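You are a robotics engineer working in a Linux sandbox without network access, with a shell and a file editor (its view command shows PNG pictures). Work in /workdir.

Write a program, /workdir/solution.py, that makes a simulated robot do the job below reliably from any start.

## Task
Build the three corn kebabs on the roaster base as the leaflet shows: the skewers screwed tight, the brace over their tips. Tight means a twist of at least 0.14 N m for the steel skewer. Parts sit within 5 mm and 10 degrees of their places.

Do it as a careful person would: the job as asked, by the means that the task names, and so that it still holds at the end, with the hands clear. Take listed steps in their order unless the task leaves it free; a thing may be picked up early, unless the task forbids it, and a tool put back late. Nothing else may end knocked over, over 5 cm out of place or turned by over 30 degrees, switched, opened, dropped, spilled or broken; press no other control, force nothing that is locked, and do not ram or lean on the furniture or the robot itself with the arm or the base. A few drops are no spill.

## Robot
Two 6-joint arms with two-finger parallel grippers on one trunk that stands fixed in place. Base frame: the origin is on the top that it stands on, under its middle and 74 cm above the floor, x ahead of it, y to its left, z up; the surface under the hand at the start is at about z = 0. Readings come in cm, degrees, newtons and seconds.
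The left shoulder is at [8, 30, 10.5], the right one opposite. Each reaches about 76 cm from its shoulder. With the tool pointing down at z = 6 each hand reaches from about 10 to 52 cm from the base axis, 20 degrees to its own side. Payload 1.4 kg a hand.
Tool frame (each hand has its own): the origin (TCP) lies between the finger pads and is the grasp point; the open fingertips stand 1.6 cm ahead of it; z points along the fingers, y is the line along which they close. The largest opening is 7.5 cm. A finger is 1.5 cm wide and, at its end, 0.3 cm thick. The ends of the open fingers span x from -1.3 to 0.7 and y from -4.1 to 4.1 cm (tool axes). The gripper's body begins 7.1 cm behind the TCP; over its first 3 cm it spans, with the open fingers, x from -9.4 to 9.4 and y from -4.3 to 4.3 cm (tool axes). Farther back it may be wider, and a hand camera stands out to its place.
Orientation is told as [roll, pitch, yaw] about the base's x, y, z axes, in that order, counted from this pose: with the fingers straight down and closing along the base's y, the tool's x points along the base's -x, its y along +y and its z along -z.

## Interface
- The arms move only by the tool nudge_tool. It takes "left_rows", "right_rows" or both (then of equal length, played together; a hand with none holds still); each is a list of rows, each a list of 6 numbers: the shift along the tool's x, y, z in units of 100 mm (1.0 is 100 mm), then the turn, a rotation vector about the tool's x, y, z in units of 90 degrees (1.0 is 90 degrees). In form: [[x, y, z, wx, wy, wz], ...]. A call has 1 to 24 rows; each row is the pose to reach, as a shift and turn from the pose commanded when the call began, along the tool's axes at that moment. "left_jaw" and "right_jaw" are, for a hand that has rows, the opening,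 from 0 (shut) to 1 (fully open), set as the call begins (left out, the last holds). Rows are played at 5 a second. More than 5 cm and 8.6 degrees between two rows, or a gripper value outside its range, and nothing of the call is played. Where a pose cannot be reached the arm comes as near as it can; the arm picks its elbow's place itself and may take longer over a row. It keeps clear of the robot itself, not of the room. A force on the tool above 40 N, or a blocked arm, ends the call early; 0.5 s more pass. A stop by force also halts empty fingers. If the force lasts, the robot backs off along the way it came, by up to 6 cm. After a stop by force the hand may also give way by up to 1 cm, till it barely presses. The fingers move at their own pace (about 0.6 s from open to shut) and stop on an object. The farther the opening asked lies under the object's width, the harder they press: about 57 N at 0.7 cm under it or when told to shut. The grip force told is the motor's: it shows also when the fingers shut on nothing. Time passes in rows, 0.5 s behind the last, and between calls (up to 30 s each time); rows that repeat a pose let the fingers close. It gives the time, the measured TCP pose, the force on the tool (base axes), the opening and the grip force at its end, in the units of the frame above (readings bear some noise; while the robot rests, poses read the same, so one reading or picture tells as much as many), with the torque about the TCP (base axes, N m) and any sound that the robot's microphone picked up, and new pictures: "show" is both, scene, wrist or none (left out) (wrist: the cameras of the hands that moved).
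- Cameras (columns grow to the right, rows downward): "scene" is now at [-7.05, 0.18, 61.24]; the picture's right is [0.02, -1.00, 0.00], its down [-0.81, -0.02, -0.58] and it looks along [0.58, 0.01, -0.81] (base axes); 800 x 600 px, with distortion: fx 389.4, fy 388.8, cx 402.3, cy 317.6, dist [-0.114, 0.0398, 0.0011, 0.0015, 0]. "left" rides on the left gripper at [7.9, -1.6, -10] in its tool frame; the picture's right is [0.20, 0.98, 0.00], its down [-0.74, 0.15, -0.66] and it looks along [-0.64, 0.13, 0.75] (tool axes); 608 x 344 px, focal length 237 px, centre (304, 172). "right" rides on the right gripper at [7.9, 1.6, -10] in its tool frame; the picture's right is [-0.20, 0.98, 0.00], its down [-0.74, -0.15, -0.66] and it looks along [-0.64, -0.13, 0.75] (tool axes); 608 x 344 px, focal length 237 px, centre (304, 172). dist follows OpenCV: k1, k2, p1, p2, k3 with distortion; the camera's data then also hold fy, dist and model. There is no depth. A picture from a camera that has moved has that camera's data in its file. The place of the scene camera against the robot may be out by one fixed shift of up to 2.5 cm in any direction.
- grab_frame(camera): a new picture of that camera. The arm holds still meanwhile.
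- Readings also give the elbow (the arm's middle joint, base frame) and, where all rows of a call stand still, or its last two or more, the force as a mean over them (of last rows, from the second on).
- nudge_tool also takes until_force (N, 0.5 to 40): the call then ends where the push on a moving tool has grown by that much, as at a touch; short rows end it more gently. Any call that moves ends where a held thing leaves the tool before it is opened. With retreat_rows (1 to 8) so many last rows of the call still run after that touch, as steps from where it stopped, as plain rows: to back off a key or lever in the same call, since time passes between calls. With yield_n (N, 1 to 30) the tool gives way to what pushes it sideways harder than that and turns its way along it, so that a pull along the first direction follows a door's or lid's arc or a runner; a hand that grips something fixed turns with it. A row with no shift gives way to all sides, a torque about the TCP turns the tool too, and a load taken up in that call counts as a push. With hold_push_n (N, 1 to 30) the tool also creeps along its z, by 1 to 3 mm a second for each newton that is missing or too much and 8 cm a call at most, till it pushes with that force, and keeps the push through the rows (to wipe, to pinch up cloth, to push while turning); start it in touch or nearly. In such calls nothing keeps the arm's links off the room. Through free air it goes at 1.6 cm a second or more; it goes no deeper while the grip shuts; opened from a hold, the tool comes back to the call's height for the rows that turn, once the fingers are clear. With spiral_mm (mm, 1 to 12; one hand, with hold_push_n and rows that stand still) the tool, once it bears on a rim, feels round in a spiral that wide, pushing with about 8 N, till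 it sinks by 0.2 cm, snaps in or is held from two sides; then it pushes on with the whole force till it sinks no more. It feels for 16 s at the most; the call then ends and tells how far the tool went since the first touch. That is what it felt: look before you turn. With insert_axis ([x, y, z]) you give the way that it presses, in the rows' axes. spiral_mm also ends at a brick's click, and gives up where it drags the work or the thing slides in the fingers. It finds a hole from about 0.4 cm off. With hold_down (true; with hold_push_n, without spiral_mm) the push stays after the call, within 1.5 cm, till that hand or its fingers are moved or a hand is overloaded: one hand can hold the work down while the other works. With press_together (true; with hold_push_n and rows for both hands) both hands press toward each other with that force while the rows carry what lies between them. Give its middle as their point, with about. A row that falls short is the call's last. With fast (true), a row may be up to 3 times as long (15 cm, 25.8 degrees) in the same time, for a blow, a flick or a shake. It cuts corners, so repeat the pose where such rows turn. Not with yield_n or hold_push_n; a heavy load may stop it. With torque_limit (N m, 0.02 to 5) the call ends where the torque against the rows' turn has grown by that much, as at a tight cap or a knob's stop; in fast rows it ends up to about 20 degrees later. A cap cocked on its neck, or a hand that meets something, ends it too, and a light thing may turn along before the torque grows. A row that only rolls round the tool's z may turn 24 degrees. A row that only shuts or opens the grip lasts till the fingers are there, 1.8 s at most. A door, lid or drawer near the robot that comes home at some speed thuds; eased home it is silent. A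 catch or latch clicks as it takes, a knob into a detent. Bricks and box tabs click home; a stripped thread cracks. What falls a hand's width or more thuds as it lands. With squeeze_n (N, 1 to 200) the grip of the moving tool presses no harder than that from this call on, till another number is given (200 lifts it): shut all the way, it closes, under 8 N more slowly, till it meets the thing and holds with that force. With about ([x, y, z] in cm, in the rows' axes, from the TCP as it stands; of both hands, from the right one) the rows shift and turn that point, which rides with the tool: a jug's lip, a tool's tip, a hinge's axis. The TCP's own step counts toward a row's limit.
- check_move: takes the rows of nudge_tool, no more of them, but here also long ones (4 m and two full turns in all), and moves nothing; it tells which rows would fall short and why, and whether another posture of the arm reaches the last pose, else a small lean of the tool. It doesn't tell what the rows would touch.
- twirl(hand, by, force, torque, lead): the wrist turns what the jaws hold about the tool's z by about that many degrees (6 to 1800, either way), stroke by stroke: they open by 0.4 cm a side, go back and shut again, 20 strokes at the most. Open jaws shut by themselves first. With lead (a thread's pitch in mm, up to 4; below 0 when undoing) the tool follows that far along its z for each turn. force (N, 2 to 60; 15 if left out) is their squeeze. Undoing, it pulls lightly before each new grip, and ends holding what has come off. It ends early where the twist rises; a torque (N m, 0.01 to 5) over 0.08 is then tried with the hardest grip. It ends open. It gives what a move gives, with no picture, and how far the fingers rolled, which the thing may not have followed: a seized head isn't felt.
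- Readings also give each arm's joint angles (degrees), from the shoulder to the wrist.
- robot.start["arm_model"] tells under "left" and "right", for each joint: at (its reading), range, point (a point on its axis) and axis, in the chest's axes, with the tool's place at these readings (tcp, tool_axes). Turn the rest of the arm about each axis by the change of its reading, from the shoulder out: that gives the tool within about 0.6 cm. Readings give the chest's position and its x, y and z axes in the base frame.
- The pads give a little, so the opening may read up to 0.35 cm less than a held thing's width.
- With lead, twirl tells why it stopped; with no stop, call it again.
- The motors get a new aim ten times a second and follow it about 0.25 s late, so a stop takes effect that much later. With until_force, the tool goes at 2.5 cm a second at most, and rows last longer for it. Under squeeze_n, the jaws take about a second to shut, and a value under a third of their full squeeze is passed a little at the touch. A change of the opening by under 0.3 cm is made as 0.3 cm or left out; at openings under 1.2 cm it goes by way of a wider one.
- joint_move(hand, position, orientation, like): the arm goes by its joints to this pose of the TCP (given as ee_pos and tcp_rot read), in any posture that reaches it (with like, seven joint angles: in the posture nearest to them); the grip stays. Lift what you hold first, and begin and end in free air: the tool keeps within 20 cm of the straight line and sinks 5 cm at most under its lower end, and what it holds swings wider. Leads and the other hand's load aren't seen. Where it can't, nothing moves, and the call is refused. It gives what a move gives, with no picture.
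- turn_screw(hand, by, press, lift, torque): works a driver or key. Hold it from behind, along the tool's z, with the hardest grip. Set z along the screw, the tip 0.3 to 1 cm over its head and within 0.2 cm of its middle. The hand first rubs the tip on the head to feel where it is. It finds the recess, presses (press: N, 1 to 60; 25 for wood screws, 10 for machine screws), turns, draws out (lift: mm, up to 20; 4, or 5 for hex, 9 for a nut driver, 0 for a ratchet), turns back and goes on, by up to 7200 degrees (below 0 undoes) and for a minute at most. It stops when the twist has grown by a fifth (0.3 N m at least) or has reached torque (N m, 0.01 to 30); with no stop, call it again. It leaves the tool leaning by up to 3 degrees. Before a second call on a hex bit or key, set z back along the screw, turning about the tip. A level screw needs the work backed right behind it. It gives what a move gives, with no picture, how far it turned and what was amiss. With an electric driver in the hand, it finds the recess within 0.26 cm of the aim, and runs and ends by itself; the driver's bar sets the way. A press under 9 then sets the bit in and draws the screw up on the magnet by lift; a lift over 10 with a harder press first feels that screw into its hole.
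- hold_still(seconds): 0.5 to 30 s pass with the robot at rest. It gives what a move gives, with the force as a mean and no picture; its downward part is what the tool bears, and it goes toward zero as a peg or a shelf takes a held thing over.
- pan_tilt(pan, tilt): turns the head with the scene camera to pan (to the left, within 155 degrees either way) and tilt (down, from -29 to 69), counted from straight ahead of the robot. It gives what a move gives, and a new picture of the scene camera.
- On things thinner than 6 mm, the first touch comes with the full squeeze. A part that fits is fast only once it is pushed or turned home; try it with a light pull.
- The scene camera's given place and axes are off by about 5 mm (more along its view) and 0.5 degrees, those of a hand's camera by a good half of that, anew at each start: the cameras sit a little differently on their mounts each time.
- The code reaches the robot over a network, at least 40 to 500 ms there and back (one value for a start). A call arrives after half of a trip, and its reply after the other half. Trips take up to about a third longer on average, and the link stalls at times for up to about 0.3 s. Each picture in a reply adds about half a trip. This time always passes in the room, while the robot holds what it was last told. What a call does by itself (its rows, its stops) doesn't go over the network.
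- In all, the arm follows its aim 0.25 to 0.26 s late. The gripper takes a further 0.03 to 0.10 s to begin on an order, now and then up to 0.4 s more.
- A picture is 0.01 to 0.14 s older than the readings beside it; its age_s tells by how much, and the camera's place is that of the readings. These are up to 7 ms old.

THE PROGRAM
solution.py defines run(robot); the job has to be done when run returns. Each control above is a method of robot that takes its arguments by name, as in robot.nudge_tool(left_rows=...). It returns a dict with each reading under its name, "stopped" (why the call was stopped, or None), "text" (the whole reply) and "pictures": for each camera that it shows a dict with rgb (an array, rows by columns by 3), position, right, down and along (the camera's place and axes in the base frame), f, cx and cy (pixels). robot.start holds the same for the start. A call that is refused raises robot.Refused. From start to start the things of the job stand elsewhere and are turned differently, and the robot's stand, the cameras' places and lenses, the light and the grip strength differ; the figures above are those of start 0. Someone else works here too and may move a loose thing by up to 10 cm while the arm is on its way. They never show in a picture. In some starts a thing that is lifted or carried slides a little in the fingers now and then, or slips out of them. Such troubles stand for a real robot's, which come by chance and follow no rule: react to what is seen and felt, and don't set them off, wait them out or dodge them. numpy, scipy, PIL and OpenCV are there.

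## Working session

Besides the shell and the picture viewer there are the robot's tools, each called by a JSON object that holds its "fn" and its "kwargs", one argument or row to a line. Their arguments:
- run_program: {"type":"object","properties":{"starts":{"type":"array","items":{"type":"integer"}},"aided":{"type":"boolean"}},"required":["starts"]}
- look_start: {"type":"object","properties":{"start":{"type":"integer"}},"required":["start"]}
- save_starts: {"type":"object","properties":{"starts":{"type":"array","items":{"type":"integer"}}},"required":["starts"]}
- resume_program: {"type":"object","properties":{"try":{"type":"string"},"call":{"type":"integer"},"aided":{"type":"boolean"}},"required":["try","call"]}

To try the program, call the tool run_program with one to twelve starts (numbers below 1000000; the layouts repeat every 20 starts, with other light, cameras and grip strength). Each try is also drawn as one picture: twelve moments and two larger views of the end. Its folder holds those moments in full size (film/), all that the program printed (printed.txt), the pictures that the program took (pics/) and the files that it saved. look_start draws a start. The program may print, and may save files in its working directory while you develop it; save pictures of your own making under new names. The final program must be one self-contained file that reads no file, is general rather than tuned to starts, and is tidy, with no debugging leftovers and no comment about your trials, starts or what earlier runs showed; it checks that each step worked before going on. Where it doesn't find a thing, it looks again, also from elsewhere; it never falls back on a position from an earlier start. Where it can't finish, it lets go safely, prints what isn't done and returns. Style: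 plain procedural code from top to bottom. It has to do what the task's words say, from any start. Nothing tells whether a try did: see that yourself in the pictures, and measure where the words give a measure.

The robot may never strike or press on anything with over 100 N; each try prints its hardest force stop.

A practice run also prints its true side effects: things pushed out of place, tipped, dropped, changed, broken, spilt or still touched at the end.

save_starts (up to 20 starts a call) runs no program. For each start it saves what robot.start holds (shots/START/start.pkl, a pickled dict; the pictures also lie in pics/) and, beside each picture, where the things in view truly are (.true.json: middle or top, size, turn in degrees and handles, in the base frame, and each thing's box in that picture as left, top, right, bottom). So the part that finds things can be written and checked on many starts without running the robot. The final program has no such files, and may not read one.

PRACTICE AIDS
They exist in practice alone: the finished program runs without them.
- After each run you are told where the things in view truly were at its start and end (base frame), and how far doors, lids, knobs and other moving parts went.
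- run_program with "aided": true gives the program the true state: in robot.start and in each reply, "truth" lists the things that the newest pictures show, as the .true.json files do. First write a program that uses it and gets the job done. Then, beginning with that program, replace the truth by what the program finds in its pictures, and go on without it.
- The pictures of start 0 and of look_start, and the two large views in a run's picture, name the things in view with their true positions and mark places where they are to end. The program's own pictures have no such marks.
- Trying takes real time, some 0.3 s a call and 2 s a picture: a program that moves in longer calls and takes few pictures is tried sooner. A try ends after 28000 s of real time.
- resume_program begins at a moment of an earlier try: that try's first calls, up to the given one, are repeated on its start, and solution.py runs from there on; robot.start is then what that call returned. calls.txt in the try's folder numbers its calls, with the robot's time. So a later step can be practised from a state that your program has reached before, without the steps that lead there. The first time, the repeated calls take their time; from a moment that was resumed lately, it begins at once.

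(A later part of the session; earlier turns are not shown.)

```bash
cd /workdir; cat src/j_act.py src/z_run.py
```

```text
# ---------------------------------------------------------------- taking parts and putting them on

SQUEEZE = {"skewer": 200, "brace": 40, **{kind: 6 for kind in ROUNDS}}


LOW_HOVER = 0.45


def without(parts, part):
    return [other for other in parts if other is not part]


def sight(view, kind, x, reach=0.5):
    """The place of a part that stands at about x, as one picture has it; None if it is not there."""
    found, _ = search([view], SHAPES[kind], x, lattice((reach, 0.1), (reach, 0.1), 0, 0, 0, 0))
    lean = 1 if kind == "skewer" else 2
    found, share = fit([view], SHAPES[kind], found, [0.2, 0.2, 0.02, lean, lean, 3 * (kind == "brace")], (3, 2, 1.5))
    note("    sight", kind, found - x, "share", share, "like", likeness([view], kind, found, share))  #dev
    return found if likeness([view], kind, found, share) > 0.8 else None


def held_place(hand, slip):
    """The place of the held part, if it has slipped so since it was gripped: shifted across the fingers,
    along their closing line and along its axis, and turned about these through the pads."""
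    (point, axes), (offset, tool) = pose(hand), S.held[hand].gripped
    own, pad = axes @ tool.T, point + axes @ PAD
    frame = np.transpose([np.cross(axes[:, 1], own[:, 2]), axes[:, 1], own[:, 2]])
    swing = turn(frame @ slip[3:6])
    return place_of(pad + swing @ (point - own @ offset - pad + frame @ slip[:3]), swing @ own)


def grasp_on(hand, x):
    point, axes = pose(hand)
    return axes_of(x).T @ (point - x[:3]), axes_of(x).T @ axes


def variant(view, **changes):
    return SimpleNamespace(**{**vars(view), "free": view.free.copy(), "fields": {}, **changes})


def on_held(view, part):
    """In its own hand's picture a round or a skewer lies in front of the fingers."""
    return variant(view, free=view.frame, of_base=False) if view.name != "scene" and part.kind != "brace" else variant(view, of_base=False)


def round_held(view, part, x):
    """The picture without the held part."""
    view, spheres = variant(view, of_base=True), balls_of(SimpleNamespace(kind=part.kind, x=x))
    for centre, radius in zip(spheres[:, :3], spheres[:, 3]):
        hide(view, rim(centre, view.axes[:, 2], radius + 0.25, view.eye + UP))
    return view


SLIP_SPREAD = [0.05, 0.08, 1, 2, 10, 3]


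def see_held(hand, view):
    """Measures how the held part sits in the fingers; gives its place."""
    part = S.held[hand]
    if opening(hand) < max(WIDTHS[part.kind] - 1.2, 0.2):
        raise Trouble(f"the {part.kind} has slipped out of the fingers")
    view = on_held(view, part)

    def shape(slip, view):
        return SHAPES[part.kind](held_place(hand, slip), view)

    guesses = [part.slip]
    tries = [search([view], shape, np.r_[part.slip[:2], down, 0, angle, 0], lattice(0, 0, (0.3, 0.06), 0, (3, 0.75), 0), 1.5)
             for down in np.arange(-2.4, 1, 0.6) for angle in range(-24, 25, 6)]
    guesses.append(max(tries, key=lambda found: found[1])[0])
    fits = [fit([view], shape, guess, SLIP_SPREAD, (4, 3, 2, 1.5), np.zeros(6)) for guess in guesses]
    part.slip, share = fits[fits[1][1] > fits[0][1] + 0.04]
    x = held_place(hand, part.slip)
    note("    held", part.kind, "n", S.robot.n, "slip", part.slip, "share", share, round(fits[0][1], 2), "at", x, true_of(part.kind, x))  #dev
    show([view], shape, part.slip)  #dev
    part.grasp = grasp_on(hand, x)
    return x


def see_site(hand, site):
    """The held part's place and the site's top as the arm's readings have them, from the pictures of hand and head."""
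    part, wrist, scene = S.held[hand], look(hand), look("scene")
    x = see_held(hand, wrist)
    views = [on_held(wrist, part), on_held(scene, part), round_held(wrist, part, x), round_held(scene, part, x)]

    def shape(p, view):
        drift, shift = np.r_[p[6:9], 0, 0, 0], np.r_[p[9:11], 0, 0, 0, p[11]]
        if view.of_base:
            return base_shape(S.base + shift - drift * (view.name == hand), view)
        return SHAPES[part.kind](held_place(hand, p) + drift * (view.name != hand), view)

    p, _ = fit(views, shape, np.r_[part.slip, np.zeros(6)], SLIP_SPREAD + [0.1] * 5 + [0.4], (4, 3, 2, 1.5), np.zeros(12))
    shares = [fit([view], shape, p, np.eye(12)[0] * 1e-3, (1.5,))[1] for view in views]
    x = held_place(hand, p)
    part.slip, part.grasp = p[:6], grasp_on(hand, x)
    top = S.base[:3] + np.r_[p[9:11], 0] - p[6:9] + about(2, p[11]) @ (site.top - S.base[:3])
    note("    site", p, "shares", np.array(shares), "off", x[:3] - top)  #dev
    show(views, shape, p)  #dev
    return x, top


def bring(hand, point, axes, **options):
    """Takes the held part along a straight line to a pose."""
    offset, tool = S.held[hand].grasp
    return move(hand, point + axes @ offset, axes @ tool, **options)


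def take(pick):
    """Grips a part and lifts it."""
    hand, part = pick.hand, pick.part
    note("take", part.kind, hand, pick.x, "n", S.robot.n)  #dev
    travel(hand, pick.entry, pick.width)
    x = sight(look(hand), part.kind, pick.x)
    if x is None:
        raise Trouble(f"the {part.kind} is not where it was")
    axes = axes_of(np.r_[pick.x[:5], x[5]])
    point = x[:3] + axes @ pick.grasp[0]
    stopped = move(hand, point + 0.7 * unit(goal(hand)[0] - point), axes @ pick.grasp[1], step=1.2)
    stopped = stopped or move(hand, point, step=1)
    if stopped or norm(pose(hand)[0] - point) > 0.9:
        raise Trouble(f"the {hand} hand is held up on its way to the {part.kind}")
    settle(hand, 0.13)
    look(hand)  #dev
    width = grip(hand, 0, SQUEEZE[part.kind], 8)
    note("    width", width)  #dev
    if not max(WIDTHS[part.kind] - 0.6, 0.15) < width < WIDTHS[part.kind] + 0.4:
        raise Trouble(f"the fingers have not got the {part.kind}")
    S.held[hand], S.loose = part, without(S.loose, part)
    across = pose(hand)[1][:, 1]
    part.slip = np.zeros(6)
    part.gripped = grasp_on(hand, x + np.r_[across * (across @ (pose(hand)[0] - x[:3] - axes @ pick.grasp[0])), 0, 0, 0])
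    see_held(hand, look(hand))
    move(hand, goal(hand)[0] + 2.8 * UP, step=1)
    see_held(hand, look(hand))


def line_up(hand, site, axes, aside):
    """Brings the held part to just over the site, a little aside if asked; gives the site's top."""
    for k in range(4):
        x, top = see_site(hand, site)
        if S.held[hand].kind != "brace":
            axes = about(2, x[5])
        miss = x[:3] - top - aside - LOW_HOVER * UP
        if k and norm(miss * [1, 1, 0.4]) < 0.11 and norm(turn_of(axes.T @ axes_of(x))) < 1.5:
            break
        if miss[2] < -0.2:
            move(hand, goal(hand)[0] + (0.5 - miss[2]) * UP, step=1)
        bring(hand, top + aside + LOW_HOVER * UP, axes, step=0.8)
        offset, tool = S.held[hand].grasp
        settle(hand, 0.08, -tool.T @ offset)
    return top, axes


def let_go(hand, part):
    """Opens the fingers and draws the hand away from the part that it has put in place."""
    width = WIDTHS[part.kind] + 1.2
    grip(hand, width, rows=3)
    S.held[hand] = None
    leave(hand, width)


def leave(hand, width):
    way_out = way_in(hand, S.goal[hand], width, obstacles(hand))
    if way_out is None:
        note("    no way out")  #dev
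        return follow(hand, rising(hand, *goal(hand), goal(hand)[0][2] + 5), step=1.2)
    return move(hand, *true_pose(hand, way_out), step=1.5)


def mount(hand, k):
    """Puts the held part on at stud k."""
    part = S.held[hand]
    site = site_for(part.kind, k)
    plan = plan_mount(hand, part.kind, part.grasp, site)
    if plan is None:
        raise Trouble(f"the {part.kind} cannot be put on as it is held")
    note("mount", part.kind, k, site.top, "low", plan.low, "n", S.robot.n)  #dev
    hovers = [posture(hand, site.top + height * UP, plan.axes, part.grasp) for height in (3, 2.2, HOVER)]
    travel(hand, next(q for q in hovers if joint_room(q) > 2))
    depth = 0.8 if part.kind == "skewer" else 1.0
    for aside in [np.zeros(3), np.zeros(3), *arc(0.2, 0, 300, 6)]:
        top, axes = line_up(hand, site, plan.axes, aside)
        move(hand, goal(hand)[0] - (LOW_HOVER + depth) * UP, step=0.4)
        miss = see_held(hand, look(hand))[:3] - top
        note("    sunk", miss, force(hand))  #dev
        if miss[2] < -0.42 and norm(miss[:2]) < 0.6:
            break
        move(hand, goal(hand)[0] + (depth + 1.4) * UP, step=0.8)
    else:
        raise Trouble(f"the {part.kind} does not go on")
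    move(hand, goal(hand)[0] - max(top[2] - depth - plan.low, 0) * UP, step=0.8)
    note("    low", held_place(hand, part.slip), force(hand))  #dev
    if part.kind == "skewer":
        part.x, part.stack, S.skewers[k] = np.r_[site.top[:2], site.seat, 0, 0, 0], BOSS_TOP + NUT_HEIGHT, part
    else:
        part.x = place_of(np.r_[site.top[:2], S.base[2] + S.skewers[k].stack], axes)
        S.skewers[k].stack += ROUNDS.get(part.kind, (0, 0))[1]
    S.built.append(part)
    let_go(hand, part)
    sight(look(hand), part.kind, part.x + np.r_[0, 0, 0.3 * (part.kind == "skewer"), 0, 0, 0])


def put_down(hand, x):
    part = S.held[hand]
    travel(hand, posture(hand, x[:3] + 4 * UP, axes_of(x), part.grasp))
    see_held(hand, look(hand))
    bring(hand, x[:3] + 0.6 * UP, axes_of(x), step=1.2)
    settle(hand, 0.15)
    bring(hand, x[:3] - 0.1 * UP, axes_of(x), step=0.5)
    part.x = x
    S.loose.append(part)
    let_go(hand, part)
    found = sight(look(hand), part.kind, x, 1.0)
    if found is None:
        raise Trouble(f"the {part.kind} does not lie where it was put")
    part.x = found


def fetch(kind, k):
    """Takes a part of this kind so that it can go on at stud k, if need be by way of a free spot; gives the hand."""
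    site = site_for(kind, k)
    parts = sorted([part for part in S.loose if part.kind == kind],
                   key=lambda part: norm(part.x[:3] - S.base[:3]) + 100 * (part.likeness < 1.15))
    for _ in range(2):
        for part in parts:
            pick = plan_direct(part, site)
            if pick:
                take(pick)
                return pick.hand
        relay = next(filter(None, (plan_relay(part, site) for part in parts)), None)
        if relay is None:
            break
        take(relay[0])
        put_down(relay[0].hand, relay[1])
    raise Trouble(f"no {kind} is within reach")


def stroke(plan, width, squeeze, degrees, **options):
    """Turns a skewer clockwise stroke by stroke, by so many degrees or till a stroke is stopped; tells why it was."""
    hand, path, stopped = plan.hand, plan.path, None
    travel(hand, plan.entry, width)
    look(hand)  #dev
    move(hand, *true_pose(hand, path[plan.door]), step=1.2)
    at = plan.door
    while degrees > 0 and not stopped:
        follow(hand, path[at::-1])
        settle(hand, 0.12)
        held = grip(hand, 0, squeeze, 5)
        stopped = follow(hand, path, **options)
        degrees -= 5 * (len(path) - 1)
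        note("    stroke", held, stopped, torque(hand), force(hand))  #dev
        grip(hand, width, rows=2)
        at = int(np.argmin([norm(q - S.goal[hand]) for q in path]))
        look(hand)  #dev
        note("      TRUE", [(t["centre"], t["yaw"]) for t in S.robot.truth or [] if t["name"] == "steel skewer" and norm((t["centre"] - goal(hand)[0])[:2]) < 3])  #dev
    follow(hand, path[at:plan.door] + path[at:plan.door:-1] + [path[plan.door]])
    move(hand, *true_pose(hand, plan.entry), step=1.5)
    return stopped


def screw(k):
    """Spins the skewer down by its rod, then tightens it by its nut."""
    skewer = S.skewers[k]
    plan = plan_strokes(skewer, 11, (0, 15, 30), 2.2, 40)
    note("spin", plan.hand, plan.yaws[[0, -1]], "n", S.robot.n)  #dev
    stroke(plan, 2.2, 30, 1150, step=2)
    plan = plan_strokes(skewer, 1.55, (-22, -30), 4, 20)
    note("tighten", plan.hand, plan.yaws[[0, -1]], "n", S.robot.n)  #dev
    if not stroke(plan, 4, 40, 400, step=0.5, torque_limit=0.2):
        raise Trouble("the skewer does not get tight")
    rest(plan.hand)

# ---------------------------------------------------------------- the job

def run(robot):
    begin(robot)
    views = survey()
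    calibrate(views)
    map_table(views)
    del views
    order = np.argsort(-np.linalg.norm(studs(S.base) - shoulder("right"), axis=1))
    for k in order:
        mount(fetch("skewer", k), k)
        screw(k)
    for kind, k in product(LAYERS, order):
        mount(fetch(kind, k), k)
    mount(fetch("brace", 0), 0)
    for hand in HANDS:
        rest(hand)
```

```bash
cd /workdir; cat src/a_kin.py src/b_view.py src/c_cal.py
```

```text
"""Builds the three corn kebabs: skewers screwed on, four layers of rounds, the brace on top.

Lengths are in cm, angles in degrees, forces in N. A pose is (point, 3x3 matrix of axes).
"""
from itertools import islice, product
from types import SimpleNamespace

import cv2
import numpy as np
from scipy import sparse
from scipy.sparse.csgraph import connected_components, dijkstra
from scipy.sparse.linalg import spsolve
from scipy.spatial import ConvexHull, KDTree
from scipy.spatial.distance import cdist
from scipy.spatial.transform import Rotation

HANDS = ("left", "right")
SIDE = {"left": 1, "right": -1}
UP = np.array([0.0, 0.0, 1.0])
TOOL_DOWN = np.diag([-1.0, 1.0, -1.0])
JOINT_LOW = np.array([-148.0, -88, 2, -88, -88, -118])
JOINT_HIGH = np.array([148.0, 118, 175, 88, 88, 118])
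FULL_OPEN = 7.5

S = SimpleNamespace()  # what the program knows about the robot and the table


# ---------------------------------------------------------------- geometry and kinematics

def unit(v):
    return v / np.maximum(np.linalg.norm(v, axis=-1, keepdims=True), 1e-9)


def norm(v):
    return float(np.linalg.norm(v))


def turn(vector):
    """The matrix of a rotation vector."""
    return Rotation.from_rotvec(vector, degrees=True).as_matrix()


def turn_of(matrix):
    return Rotation.from_matrix(matrix).as_rotvec(degrees=True)


def about(axis, angle):
    """The turn about the base's x (0), y (1) or z (2)."""
    c, s = np.cos(np.radians(angle)), np.sin(np.radians(angle))
    i, j = (axis + 1) % 3, (axis + 2) % 3
    m = np.eye(3)
    m[i, i], m[i, j], m[j, i], m[j, j] = c, -s, s, c
    return m


def heading(angle):
    return np.array([np.cos(np.radians(angle)), np.sin(np.radians(angle)), 0.0])


def bearing(v):
    return float(np.degrees(np.arctan2(v[1], v[0])))


def wrap(angle, period=360):
    return (angle + period / 2) % period - period / 2


def tool_axes(yaw, pitch, roll=0.0):
    """The fingers point down, swung by pitch toward the heading yaw; the camera trails."""
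    return about(2, yaw) @ about(1, -pitch) @ about(0, roll) @ TOOL_DOWN


def shoulder(hand):
    return np.array([6.0, 30.0 * SIDE[hand], 10.5])


def linkage(hand, q):
    """The shoulder, elbow, wrist pitch joint, wrist and TCP, and the tool's axes."""
    swing = about(2, q[0])
    first = shoulder(hand) + 2 * swing[:, 0]
    elbow = first + swing @ about(1, q[1]) @ [0, 0, 26.4]
    knuckle = elbow + swing @ about(1, q[1] + q[2] - 90) @ [24.5, 0, 6]
    axes = swing @ about(1, q[1] + q[2] + q[3] - 180)
    wrist = knuckle - 7.4 * axes[:, 2]
    axes = axes @ about(0, q[4]) @ about(2, q[5]) @ TOOL_DOWN
    return np.array([first, elbow, knuckle, wrist, wrist + axes @ [4.4, 0, 16.63]]), axes


def forward(hand, q):
    points, axes = linkage(hand, q)
    return points[4], axes


def inverse(hand, point, axes):
    """The six joint angles for a pose; beyond reach the elbow's angle is out of its range."""
    wrist = point - axes @ [4.4, 0, 16.63] - shoulder(hand)
    swing = bearing(wrist)
    z = about(2, -swing) @ axes[:, 2]
    pitch, side = np.arctan2(-z[0], -z[2]), np.degrees(np.arcsin(np.clip(z[1], -1, 1)))
    rest = (about(2, swing) @ about(1, np.degrees(pitch)) @ about(0, side) @ TOOL_DOWN).T @ axes
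    out, high = norm(wrist[:2]) - 2 + 7.4 * np.sin(pitch), wrist[2] + 7.4 * np.cos(pitch)
    upper, fore, crook = 26.4, np.hypot(24.5, 6), np.arctan2(6, 24.5)
    cosine = (out ** 2 + high ** 2 - upper ** 2 - fore ** 2) / (2 * upper * fore)
    bend = np.arccos(np.clip(cosine, -1, 1))
    lift = np.arctan2(out, high) - np.arctan2(fore * np.sin(bend), upper + fore * np.cos(bend))
    lift, elbow, pitch = np.degrees([lift, bend + crook, pitch])
    return np.array([swing, lift, elbow if cosine < 0.97 else -90.0, pitch + 180 - lift - elbow,
                     side, -bearing(rest[:, 0])])


def joint_error(hand, q, fault):
    """How far the joints truly lie from their readings: fixed offsets, and sag under the weight."""
    points, axes = linkage(hand, q)
    middles = np.vstack([(points[:3] + points[1:4]) / 2, points[3] + 6 * axes[:, 2]])
    weights = np.array([13.0, 10, 4.5, 11])
    load = [weights[j:] @ (middles[j:] - points[j]) @ heading(q[0]) / 100 for j in range(3)]
    load += [weights[3] * 0.06 * (axes[:, 2] @ heading(q[0] + 90)) * -1]
    return fault[:6] + np.r_[0, fault[6:10] * load, 0]


def true_pose(hand, q, fault=None):
    """Where the tool truly is at the joint readings q."""
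    fault = S.fault[hand] if fault is None else fault
    point, axes = forward(hand, q + joint_error(hand, q, fault))
    tilt = turn(fault[13:16])
    return shoulder(hand) + fault[10:13] + tilt @ (point - shoulder(hand)), tilt @ axes


def joints_for(hand, point, axes):
    """The joint readings at which the tool truly has this pose."""
    fault = S.fault[hand]
    tilt = turn(fault[13:16]).T
    q = inverse(hand, shoulder(hand) + tilt @ (point - shoulder(hand) - fault[10:13]), tilt @ axes)
    return q - joint_error(hand, q, fault)


def joint_room(q):
    return float(min((q - JOINT_LOW).min(), (JOINT_HIGH - q).min()))


# ---------------------------------------------------------------- pictures, and fitting shapes to them

# The right hand's camera and the straight edges of its open gripper, in tool axes.
# The left hand is the mirror image. The first five edges ride with the finger at -y.
CAMERA_EYE = np.array([7.86, 1.63, -10.01])
CAMERA_AXES = turn([-29.499, -36.244, 96.816])
GRIPPER_EDGES = np.array([
    [0.88, -3.90, 0.82, 0.86, -4.32, -1.43], [0.88, -4.41, -1.78, 0.88, -5.74, -4.90],
    [0.84, -5.88, -5.32, 0.84, -5.88, -6.94], [-0.59, -3.72, 1.12, -4.19, -3.72, -3.77],
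    [0.78, -2.62, -6.51, 0.77, -0.68, -6.51], [0.85, 3.92, 0.72, 0.86, 4.29, -1.35],
    [0.84, 4.45, -1.83, 0.88, 5.98, -5.56], [0.84, 6.05, -5.75, 0.86, 6.03, -6.31],
    [-1.02, 3.71, 1.51, -4.97, 3.77, -5.07], [-0.06, 0.24, -7.12, -0.05, 2.78, -7.12]]).reshape(-1, 2, 3)


def box(xs, ys, zs):
    return [[x, y, z] for x in xs for y in ys for z in zs]


# The convex parts of that hand; a finger is given as when it is shut.
FINGER_WAIST = box((-3.6, 0.9), (0, 1.15), (-2.6,))
FINGER_PARTS = [ConvexHull(box((-1.0, 0.9), (0, 0.3), (1.6,)) + FINGER_WAIST),
                ConvexHull(FINGER_WAIST + box((-9.4, 0.9), (0, 2.3), (-5.5, -7.1)))]
BODY_PARTS = [ConvexHull(box((-9.4, 0.9), (-4.3, 4.3), (-6.4, -10.2))),
              ConvexHull(box((-8, -0.8), (-2, 2), (-10, -20)) + box((-6.4, -2.4), (-3.6, 3.6), (-10, -20))),
              ConvexHull(box((6.8, 10), (0.1, 3.3), (-9.1, -12.3))),
              ConvexHull(box((-2,), (-0.2, 0.8), (-11, -12.1)) + box((7,), (1, 2), (-10.8, -11.9)))]


def mirror(hand):
    return np.array([1.0, -SIDE[hand], 1.0])


def camera_on_tool(hand, mount):
    flip = mirror(hand)
    return CAMERA_EYE * flip + mount[:3], turn(mount[3:6]) @ (flip[:, None] * CAMERA_AXES * [flip[1], 1, 1])


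def project(view, points):
    local = (np.asarray(points) - view.eye) @ view.axes
    return local[..., :2] / np.maximum(local[..., 2:], 0.5) * view.f + view.middle


def rays(view, pixels):
    flat = (np.asarray(pixels, float) - view.middle) / view.f
    return unit(np.concatenate([flat, np.ones_like(flat[..., :1])], -1) @ view.axes.T)


def at_height(view, pixels, height):
    ray = rays(view, pixels)
    return view.eye + ray * (height - view.eye[2]) / np.minimum(ray[..., 2:], -1e-3)


def sample(image, pixels):
    """The image's values at an array of pixel places (zero outside)."""
    row = pixels.astype(np.float32).reshape(1, -1, 2)
    values = [cv2.remap(image, row[:, k:k + 30000], None, cv2.INTER_LINEAR) for k in range(0, row.shape[1], 30000)]
    return np.concatenate(values, 1).reshape(pixels.shape[:-1] + image.shape[2:]).astype(np.float32)


def make_view(name, picture, arms):
    """A picture, free of distortion, with the pose of its camera. arms: each hand's joints and opening."""
    rgb, middle = picture["rgb"], np.array([picture["cx"], picture["cy"]]) - 0.5
    frame = np.ones(rgb.shape[:2], np.uint8)
    if picture.get("dist") is not None:
        lens = np.array([[picture["f"], 0, middle[0]], [0, picture["fy"], middle[1]], [0, 0, 1]])
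        plain = np.array([[picture["f"], 0, middle[0]], [0, picture["f"], middle[1]], [0, 0, 1]])
        maps = cv2.initUndistortRectifyMap(lens, np.array(picture["dist"]), None, plain, rgb.shape[1::-1], cv2.CV_32FC1)
        rgb, frame = cv2.remap(rgb, *maps, cv2.INTER_CUBIC), cv2.remap(frame, *maps, cv2.INTER_NEAREST)
    left, _, right = np.linalg.svd(np.array([picture["right"], picture["down"], picture["along"]]).T)
    view = SimpleNamespace(name=name, image=cv2.GaussianBlur(rgb, (0, 0), 0.5), frame=frame, middle=middle, arms=arms,
                           told=(np.array(picture["position"], float), left @ right, picture["f"]))
    place_view(view)
    return view


def camera_pose(view, fault, slack=0.0):
    """The eye, axes and focal length of a view, given the faults of its arm or of the head."""
    eye, axes, f = view.told
    if view.name == "scene":
        return eye + fault[:3], turn(fault[3:6]) @ axes, f
    point, tool = true_pose(view.name, view.arms[view.name][0] + slack, fault)
    eye, axes = camera_on_tool(view.name, fault[16:22])
    return point + tool @ eye, tool @ axes, f * (1 + fault[22])


def hide(view, points):
    """Marks the part of a picture that these points span as covered."""
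    cv2.fillConvexPoly(view.free, cv2.convexHull(np.round(project(view, points)).astype(np.int32)), 0)
    view.fields = {}


def place_view(view, slack=0.0):
    """Works out the camera's pose, and which part of its picture the robot does not cover."""
    view.eye, view.axes, view.f = camera_pose(view, S.fault[view.name], slack)
    view.free = view.frame.copy()
    for hand in HANDS if view.name == "scene" else [view.name]:
        q, width = view.arms[hand]
        view.tool = true_pose(hand, q + slack)
        parts = [(part.points + [0, width / 2, 0]) * [1, side, 1] for part in FINGER_PARTS for side in (1, -1)]
        for part in parts + [part.points for part in BODY_PARTS[:4 if view.name == "scene" else 1]]:
            hide(view, view.tool[0] + (part * mirror(hand)) @ view.tool[1].T)
        if view.name == "scene":
            knots = np.vstack([shoulder(hand) * [1, 1, 0], linkage(hand, q)[0][:4]])
            girth = unit(lattice((1, 1), (1, 1), (1, 1)))
            for ends, radius in zip(zip(knots, knots[1:]), (4.5, 4.2, 3.6, 3.6)):
                hide(view, np.vstack([end + radius * girth for end in ends]))
    view.free = cv2.erode(view.free, np.ones((3, 3)))


def shows(view, points):
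    """Whether the points lie in the part of the picture that is not covered."""
    points = np.reshape(points, (-1, 3))
    return (sample(view.free, project(view, points)) > 0.5) & ((points - view.eye) @ view.axes[:, 2] > 3)


def nearest_views(views, point, count=8):
    return sorted([view for view in views if shows(view, point)[0]], key=lambda v: norm(v.eye - point) / v.f)[:count]


def rim(centre, axis, radius, eye, part="all", count=16):
    """Points on a circle: all of it, or the arc that is near to or far from the eye."""
    toward = eye - centre - axis * ((eye - centre) @ axis) + 1e-6
    first = unit(toward)
    limit = np.arccos(min(radius / norm(toward), 0.99))
    if part == "all":
        angles = np.linspace(-np.pi, np.pi, 2 * count, endpoint=False)
    elif part == "near":
        angles = np.linspace(-0.9, 0.9, count) * limit
    else:
        angles = np.pi + np.linspace(-0.95, 0.95, count) * (np.pi - limit)
    return centre + radius * (np.outer(np.cos(angles), first) + np.outer(np.sin(angles), np.cross(axis, first)))


def flanks(foot, axis, radius, low, high, eye, count=6):
    """The two straight outlines of a cylinder."""
    across = unit(np.cross(axis, eye - foot)) * radius
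    line = foot + np.outer(np.linspace(low, high, count), axis)
    return [line + across, line - across]


def outline(view, shape, x):
    """The pixels of a shape's curves, their normals and where each curve ends."""
    curves = [project(view, curve) for curve in shape(x, view)]
    normals = [unit(np.gradient(curve, axis=0)[:, ::-1] * [1, -1]) for curve in curves]
    return np.vstack(curves), np.vstack(normals), np.cumsum([len(curve) for curve in curves])


def nearest_edges(view, shape, x, span):
    """For each point of the outline, the edge of the picture across it, and that edge's weight."""
    pixels, normals, ends = outline(view, shape, x)
    steps = np.arange(-span - 1, span + 1.01, 0.5)
    places = pixels[:, None] + steps[:, None] * normals[:, None]
    profiles = sample(view.image, places)
    slopes = np.split(profiles[:, 2:] - profiles[:, :-2], ends[:-1])
    slopes = np.linalg.norm(np.vstack([cv2.blur(part, (1, 3), borderType=cv2.BORDER_REPLICATE) for part in slopes]), axis=2)
    peaks = (slopes[:, 1:-1] >= slopes[:, 2:]) & (slopes[:, 1:-1] >= slopes[:, :-2])
    best = (peaks * np.sqrt(slopes[:, 1:-1]) * np.exp(-0.5 * (steps[2:-2] / span) ** 2)).argmax(1)
    before, top, after = (slopes[np.arange(len(best)), best + k] for k in range(3))
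    offsets = steps[best + 2] + 0.25 * np.clip((before - after) / (before - 2 * top + after - 1e-6), -2, 2)
    seen = sample(view.free, places).min(1) > 0.99
    return pixels + offsets[:, None] * normals, normals, seen * peaks.any(1) * np.clip((top - 3) / 12, 0, 1), seen


def fit(views, shape, start, spread, spans=(4, 3, 2, 1.5), prior=None):
    """The parameters that lay a shape's curves on the pictures' edges, and the share that then lies on one."""
    x, spread = np.array(start, float), np.array(spread, float)
    prior = x.copy() if prior is None else prior
    loose = np.flatnonzero(spread)
    for span in spans:
        targets, normals, weights, seen = map(np.concatenate, zip(*[nearest_edges(v, shape, x, span) for v in views]))
        trials = np.vstack([x, x + 0.01 * np.diag(spread)[loose]])
        pixels = np.array([np.vstack([project(v, np.vstack(shape(trial, v))) for v in views]) for trial in trials])
        slope = ((pixels[1:] - pixels[0]) * normals).sum(2).T * 100
        gap = ((targets - pixels[0]) * normals).sum(1)
        step = np.zeros(len(loose))
        for _ in range(4):
            weighted = slope.T * weights / (1 + ((gap - slope @ step) * 3 / span) ** 2)
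            step = np.linalg.solve(weighted @ slope + np.eye(len(loose)),
                                   weighted @ gap - (x - prior)[loose] / spread[loose])
        x[loose] += step * spread[loose]
    return x, float((weights * (abs(gap - slope @ step) < 0.8)).sum() / max(seen.sum(), 0.2 * len(seen)))


def edge_field(view, blur):
    """The direction of the edges near each pixel (as a doubled angle), of length 1000 at a clear edge."""
    if blur not in view.fields:
        gx, gy = cv2.Sobel(view.image, cv2.CV_32F, 1, 0) / 8, cv2.Sobel(view.image, cv2.CV_32F, 0, 1) / 8
        xx, xy, yy = (gx * gx).sum(2), (gx * gy).sum(2), (gy * gy).sum(2)
        field = np.dstack([xx - yy, 2 * xy]) * (view.free / (xx + yy + 60))[..., None]
        view.fields[blur] = (cv2.GaussianBlur(field, (0, 0), blur) * 1000).astype(np.int16)
    return view.fields[blur]


def along_edges(view, pixels, directions, blur):
    """From 1 where an edge runs in the given direction to -1 where one runs across it."""
    field, (u, v) = sample(edge_field(view, blur), pixels) / 1000, np.moveaxis(unit(directions), -1, 0)
    return field[..., 0] * (v * v - u * u) - field[..., 1] * 2 * u * v


def lie_along(views, points, tangents, blur):
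    """How well each row of points, with its tangents, lies along the pictures' edges."""
    total = 0
    for view in views:
        pixels = project(view, points)
        total = total + along_edges(view, pixels, project(view, points + 0.05 * tangents) - pixels, blur).mean(-1)
    return total / max(len(views), 1)


def lattice(*ranges):
    """All combinations of offsets; a range is (reach, step), or 0 for none."""
    axes = [np.arange(-r[0], r[0] + 1e-6, r[1]) if r else [0.0] for r in ranges]
    return np.stack(np.meshgrid(*axes, indexing="ij"), -1).reshape(-1, len(ranges))


def match(views, shape, x, offsets, blur=1.0):
    """How well the shape lies along edges at each of these small changes of its parameters."""
    x, used, total = np.array(x, float), np.flatnonzero(offsets.any(0)), 0
    for view in views:
        pixels, normals, _ = outline(view, shape, x)
        slope = [project(view, np.vstack(shape(x + 0.01 * np.eye(len(x))[k], view))) - pixels for k in used]
        places = pixels + np.tensordot(offsets[:, used], np.array(slope).reshape(len(used), len(pixels), 2) * 100, 1)
        total = total + along_edges(view, places, normals[:, ::-1] * [1, -1], blur).mean(1)
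    return total / len(views)


def search(views, shape, x, offsets, blur=1.0):
    scores = match(views, shape, x, offsets, blur)
    return x + offsets[scores.argmax()], float(scores.max())


# ---------------------------------------------------------------- calibration

# How large the faults may be. An arm: joint offsets, sag, place and tilt of its foot,
# shift and turn of its camera, focal length. The head: shift and turn of its camera.
ARM_SPREAD = np.array([0.01, 0.5, 0.5, 3, 2, 3, 0.015, 0.015, 0.1, 0.12] + [2] * 6 + [0.08] * 3 + [0.2] * 3 + [0.002])
HEAD_SPREAD = np.array([1.5] * 3 + [0.7] * 3)
USUAL_FAULT = np.r_[np.zeros(6), 0.04, 0.02, 0.38, 0.75, np.zeros(13)]
JOINT_SLACK = np.array([0.13, 0.08, 0.08, 0.08, 0.08, 0.08])


def find_mount(hand, views):
    """How the camera sits on the hand, from the edges of the open fingers."""
    eye, axes = camera_on_tool(hand, np.zeros(6))
    image = np.median([view.image for view in views], axis=0).astype(np.uint8)
    still = SimpleNamespace(image=image, free=np.ones(image.shape[:2], np.uint8), fields={},
                            eye=eye, axes=axes, f=views[0].told[2], middle=views[0].middle)
    lines = [np.linspace(a, b, 14) for a, b in GRIPPER_EDGES * mirror(hand)]

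    def shape(x, view):
        return [(line - eye - x[:3]) @ turn(x[3:]) + eye for line in lines]

    x, _ = search([still], shape, np.zeros(6), lattice((0.9, 0.06), (0.9, 0.06), (0.9, 0.06), 0, 0, 0), 1.5)
    return fit([still], shape, x, [0.3] * 6)[0]


def feature_tracks(views):
    """Spots that several pictures show: rows of (view, spot, column, row), and the spots' places."""
    sift = cv2.SIFT_create(1200, contrastThreshold=0.015, enable_precise_upscale=True)
    pixels, marks = [], []
    for view in views:
        mask = cv2.erode(view.free, np.ones((15, 15)))
        keys, found = sift.detectAndCompute(cv2.cvtColor(view.image, cv2.COLOR_RGB2GRAY), mask)
        small = [k for k, key in enumerate(keys) if key.size < 12]
        pixels.append(np.array([keys[k].pt for k in small]).reshape(-1, 2))
        marks.append(np.sqrt(found[small] / found[small].sum(1, keepdims=True)) if small else np.zeros((0, 128)))
    first = np.cumsum([0] + [len(p) for p in pixels])
    links = []
    for i, j in zip(*np.tril_indices(len(views), -1)):
        if min(len(marks[i]), len(marks[j])) < 15:
            continue
        gaps = 1 - marks[i] @ marks[j].T
        two = np.partition(gaps, 1, axis=1)
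        partner = gaps.argmin(1)
        own = np.flatnonzero((two[:, 0] < 0.6 * two[:, 1]) & (gaps.argmin(0)[partner] == np.arange(len(gaps))))
        if len(own) < 12:
            continue
        flat = [(pixels[k][chosen] - views[k].middle) / views[k].f for k, chosen in ((i, own), (j, partner[own]))]
        _, agree = cv2.findEssentialMat(*flat, np.eye(3), cv2.RANSAC, 0.999, 0.003)
        if agree is not None and agree.sum() >= 12:
            own = own[agree.ravel() > 0]
            links += zip(first[i] + own, first[j] + partner[own])
    graph = sparse.coo_matrix((np.ones(len(links)), np.array(links, int).reshape(-1, 2).T), shape=(first[-1],) * 2)
    labels = connected_components(graph, directed=False)[1]
    owner = np.repeat(np.arange(len(views)), np.diff(first))
    lines = np.vstack([rays(view, p) for view, p in zip(views, pixels)])
    eyes, pixels = np.array([view.eye for view in views])[owner], np.vstack(pixels)
    rows, spots = [], []
    for label in np.flatnonzero(np.bincount(labels) >= 3):
        track = np.flatnonzero(labels == label)
        across = np.eye(3) - lines[track, :, None] * lines[track, None, :]
        if len(set(owner[track])) < 0.9 * len(track) or np.linalg.eigvalsh(across.mean(0))[0] < 0.005:
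            continue
        spot = np.linalg.solve(across.sum(0), np.einsum("nij,nj->i", across, eyes[track]))
        if norm(spot - [40, 0, 10]) < 65 and (((spot - eyes[track]) * lines[track]).sum(1) > 5).all():
            rows += [(owner[k], len(spots), *pixels[k]) for k in track]
            spots.append(spot)
    return np.array(rows), np.array(spots)


def drift(hand, fault):
    """The mean shift and turn of the true TCP against its readings where the hand usually works,
    in units of their usual size: the arm's readings are zeroed there."""
    offsets = lattice((6, 12), (6, 12), (4, 8))
    places = offsets + [34, 30 * SIDE[hand], 10]
    errors = np.array([true_pose(hand, inverse(hand, place, TOOL_DOWN), fault)[0] - place for place in places])
    return np.r_[errors.mean(0) / 0.07, np.degrees(np.cross(offsets, errors).mean(0)) / 58 / 0.15]


def calibrate(views):
    """Finds the faults of both arms and of the head's camera with which all the pictures agree."""
    for hand in HANDS:
        S.fault[hand][16:22] = find_mount(hand, [view for view in views if view.name == hand])
    for view in views:
        place_view(view)
    rows, spots = feature_tracks(views)
    if len(spots) < 40:
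        return False
    which, spot, count = rows[:, 0].astype(int), rows[:, 1].astype(int), len(rows)
    prior = np.concatenate([S.fault["left"], S.fault["right"], S.fault["scene"], np.zeros(6 * len(views))])
    spread = np.concatenate([ARM_SPREAD, ARM_SPREAD, HEAD_SPREAD, np.tile(JOINT_SLACK, len(views))])
    faults = dict(zip(HANDS + ("scene",), np.split(np.arange(2 * len(ARM_SPREAD) + 6), len(ARM_SPREAD) * np.array([1, 2]))))
    slacks = np.arange(len(prior) - 6 * len(views), len(prior)).reshape(-1, 6)
    x = prior.copy()
    for scale in (20, 10, 6, 4, 3, 2, 1.5, 1, 1, 0.7, 0.5, 0.5, 0.5):
        poses, chain = [], np.zeros((7 * len(views), len(x)))
        for i, view in enumerate(views):
            poses.append(camera_pose(view, x[faults[view.name]], x[slacks[i]]))
            for k in np.r_[faults[view.name], slacks[i]]:
                y = x.copy()
                y[k] += 0.01 * spread[k]
                eye, axes, f = camera_pose(view, y[faults[view.name]], y[slacks[i]])
                change = np.r_[eye - poses[i][0], np.radians(turn_of(axes @ poses[i][1].T)), f - poses[i][2]]
                chain[7 * i:7 * i + 7, k] = 100 * change
        eyes, axes, f = (np.array(part)[which] for part in zip(*poses))
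        reach = spots[spot] - eyes
        local = np.einsum("nij,ni->nj", axes, reach)
        flat = local[:, :2] / local[:, 2:]
        miss = flat * f[:, None] + np.array([view.middle for view in views])[which] - rows[:, 2:]
        weight = 2 / np.sqrt(1 + (miss ** 2).sum(1) / scale ** 2) * (np.linalg.norm(miss, axis=1) < 5 * scale)
        by_spot = np.concatenate([np.tile(np.eye(2), (count, 1, 1)), -flat[..., None]], 2) @ axes.transpose(0, 2, 1)
        by_spot *= (f / local[:, 2])[:, None, None]
        by_view = np.concatenate([-by_spot, np.cross(by_spot, reach[:, None]), flat[..., None]], 2)
        by_view, by_spot = (sparse.bsr_matrix((block * weight[:, None, None], index, np.arange(count + 1)),
                                              shape=(2 * count, block.shape[2] * size)).tocsr()
                            for block, index, size in ((by_view, which, len(views)), (by_spot, spot, len(spots))))
        drifts, by_fault = [drift(hand, x[faults[hand]]) for hand in HANDS], np.zeros((2, 6, len(x)))
        for i, hand in enumerate(HANDS):
            trials = x[faults[hand]] + 0.01 * np.diag(ARM_SPREAD)
            by_fault[i][:, faults[hand]] = 100 * np.transpose([drift(hand, trial) - drifts[i] for trial in trials])
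        whole = sparse.bmat([[by_view @ sparse.csr_matrix(chain), by_spot], [sparse.csr_matrix(np.vstack(by_fault)), None]])
        hold = np.r_[np.ones(len(x)), np.full(spots.size, 0.01)]
        pull = np.r_[(x - prior) / spread, np.zeros(spots.size)]
        step = -spsolve((whole.T @ whole + sparse.diags(hold)).tocsc(),
                        whole.T @ np.r_[(miss * weight[:, None]).ravel(), np.ravel(drifts)] + pull)
        x += step[:len(x)] * spread
        spots += step[len(x):].reshape(-1, 3)
    for name in faults:
        S.fault[name] = x[faults[name]]
    for view, slack in zip(views, slacks):
        place_view(view, x[slack])
    S.spots = spots[np.bincount(spot, np.linalg.norm(miss, axis=1) < 0.7, len(spots)) >= 3]
    note("calibrated", len(S.spots), "spots", np.percentile(np.linalg.norm(miss, axis=1), [50, 75]), "slack", x[slacks[[v.name != "scene" for v in views]]].std(0))  #dev
    return np.median(np.linalg.norm(miss, axis=1)) < 0.8
```

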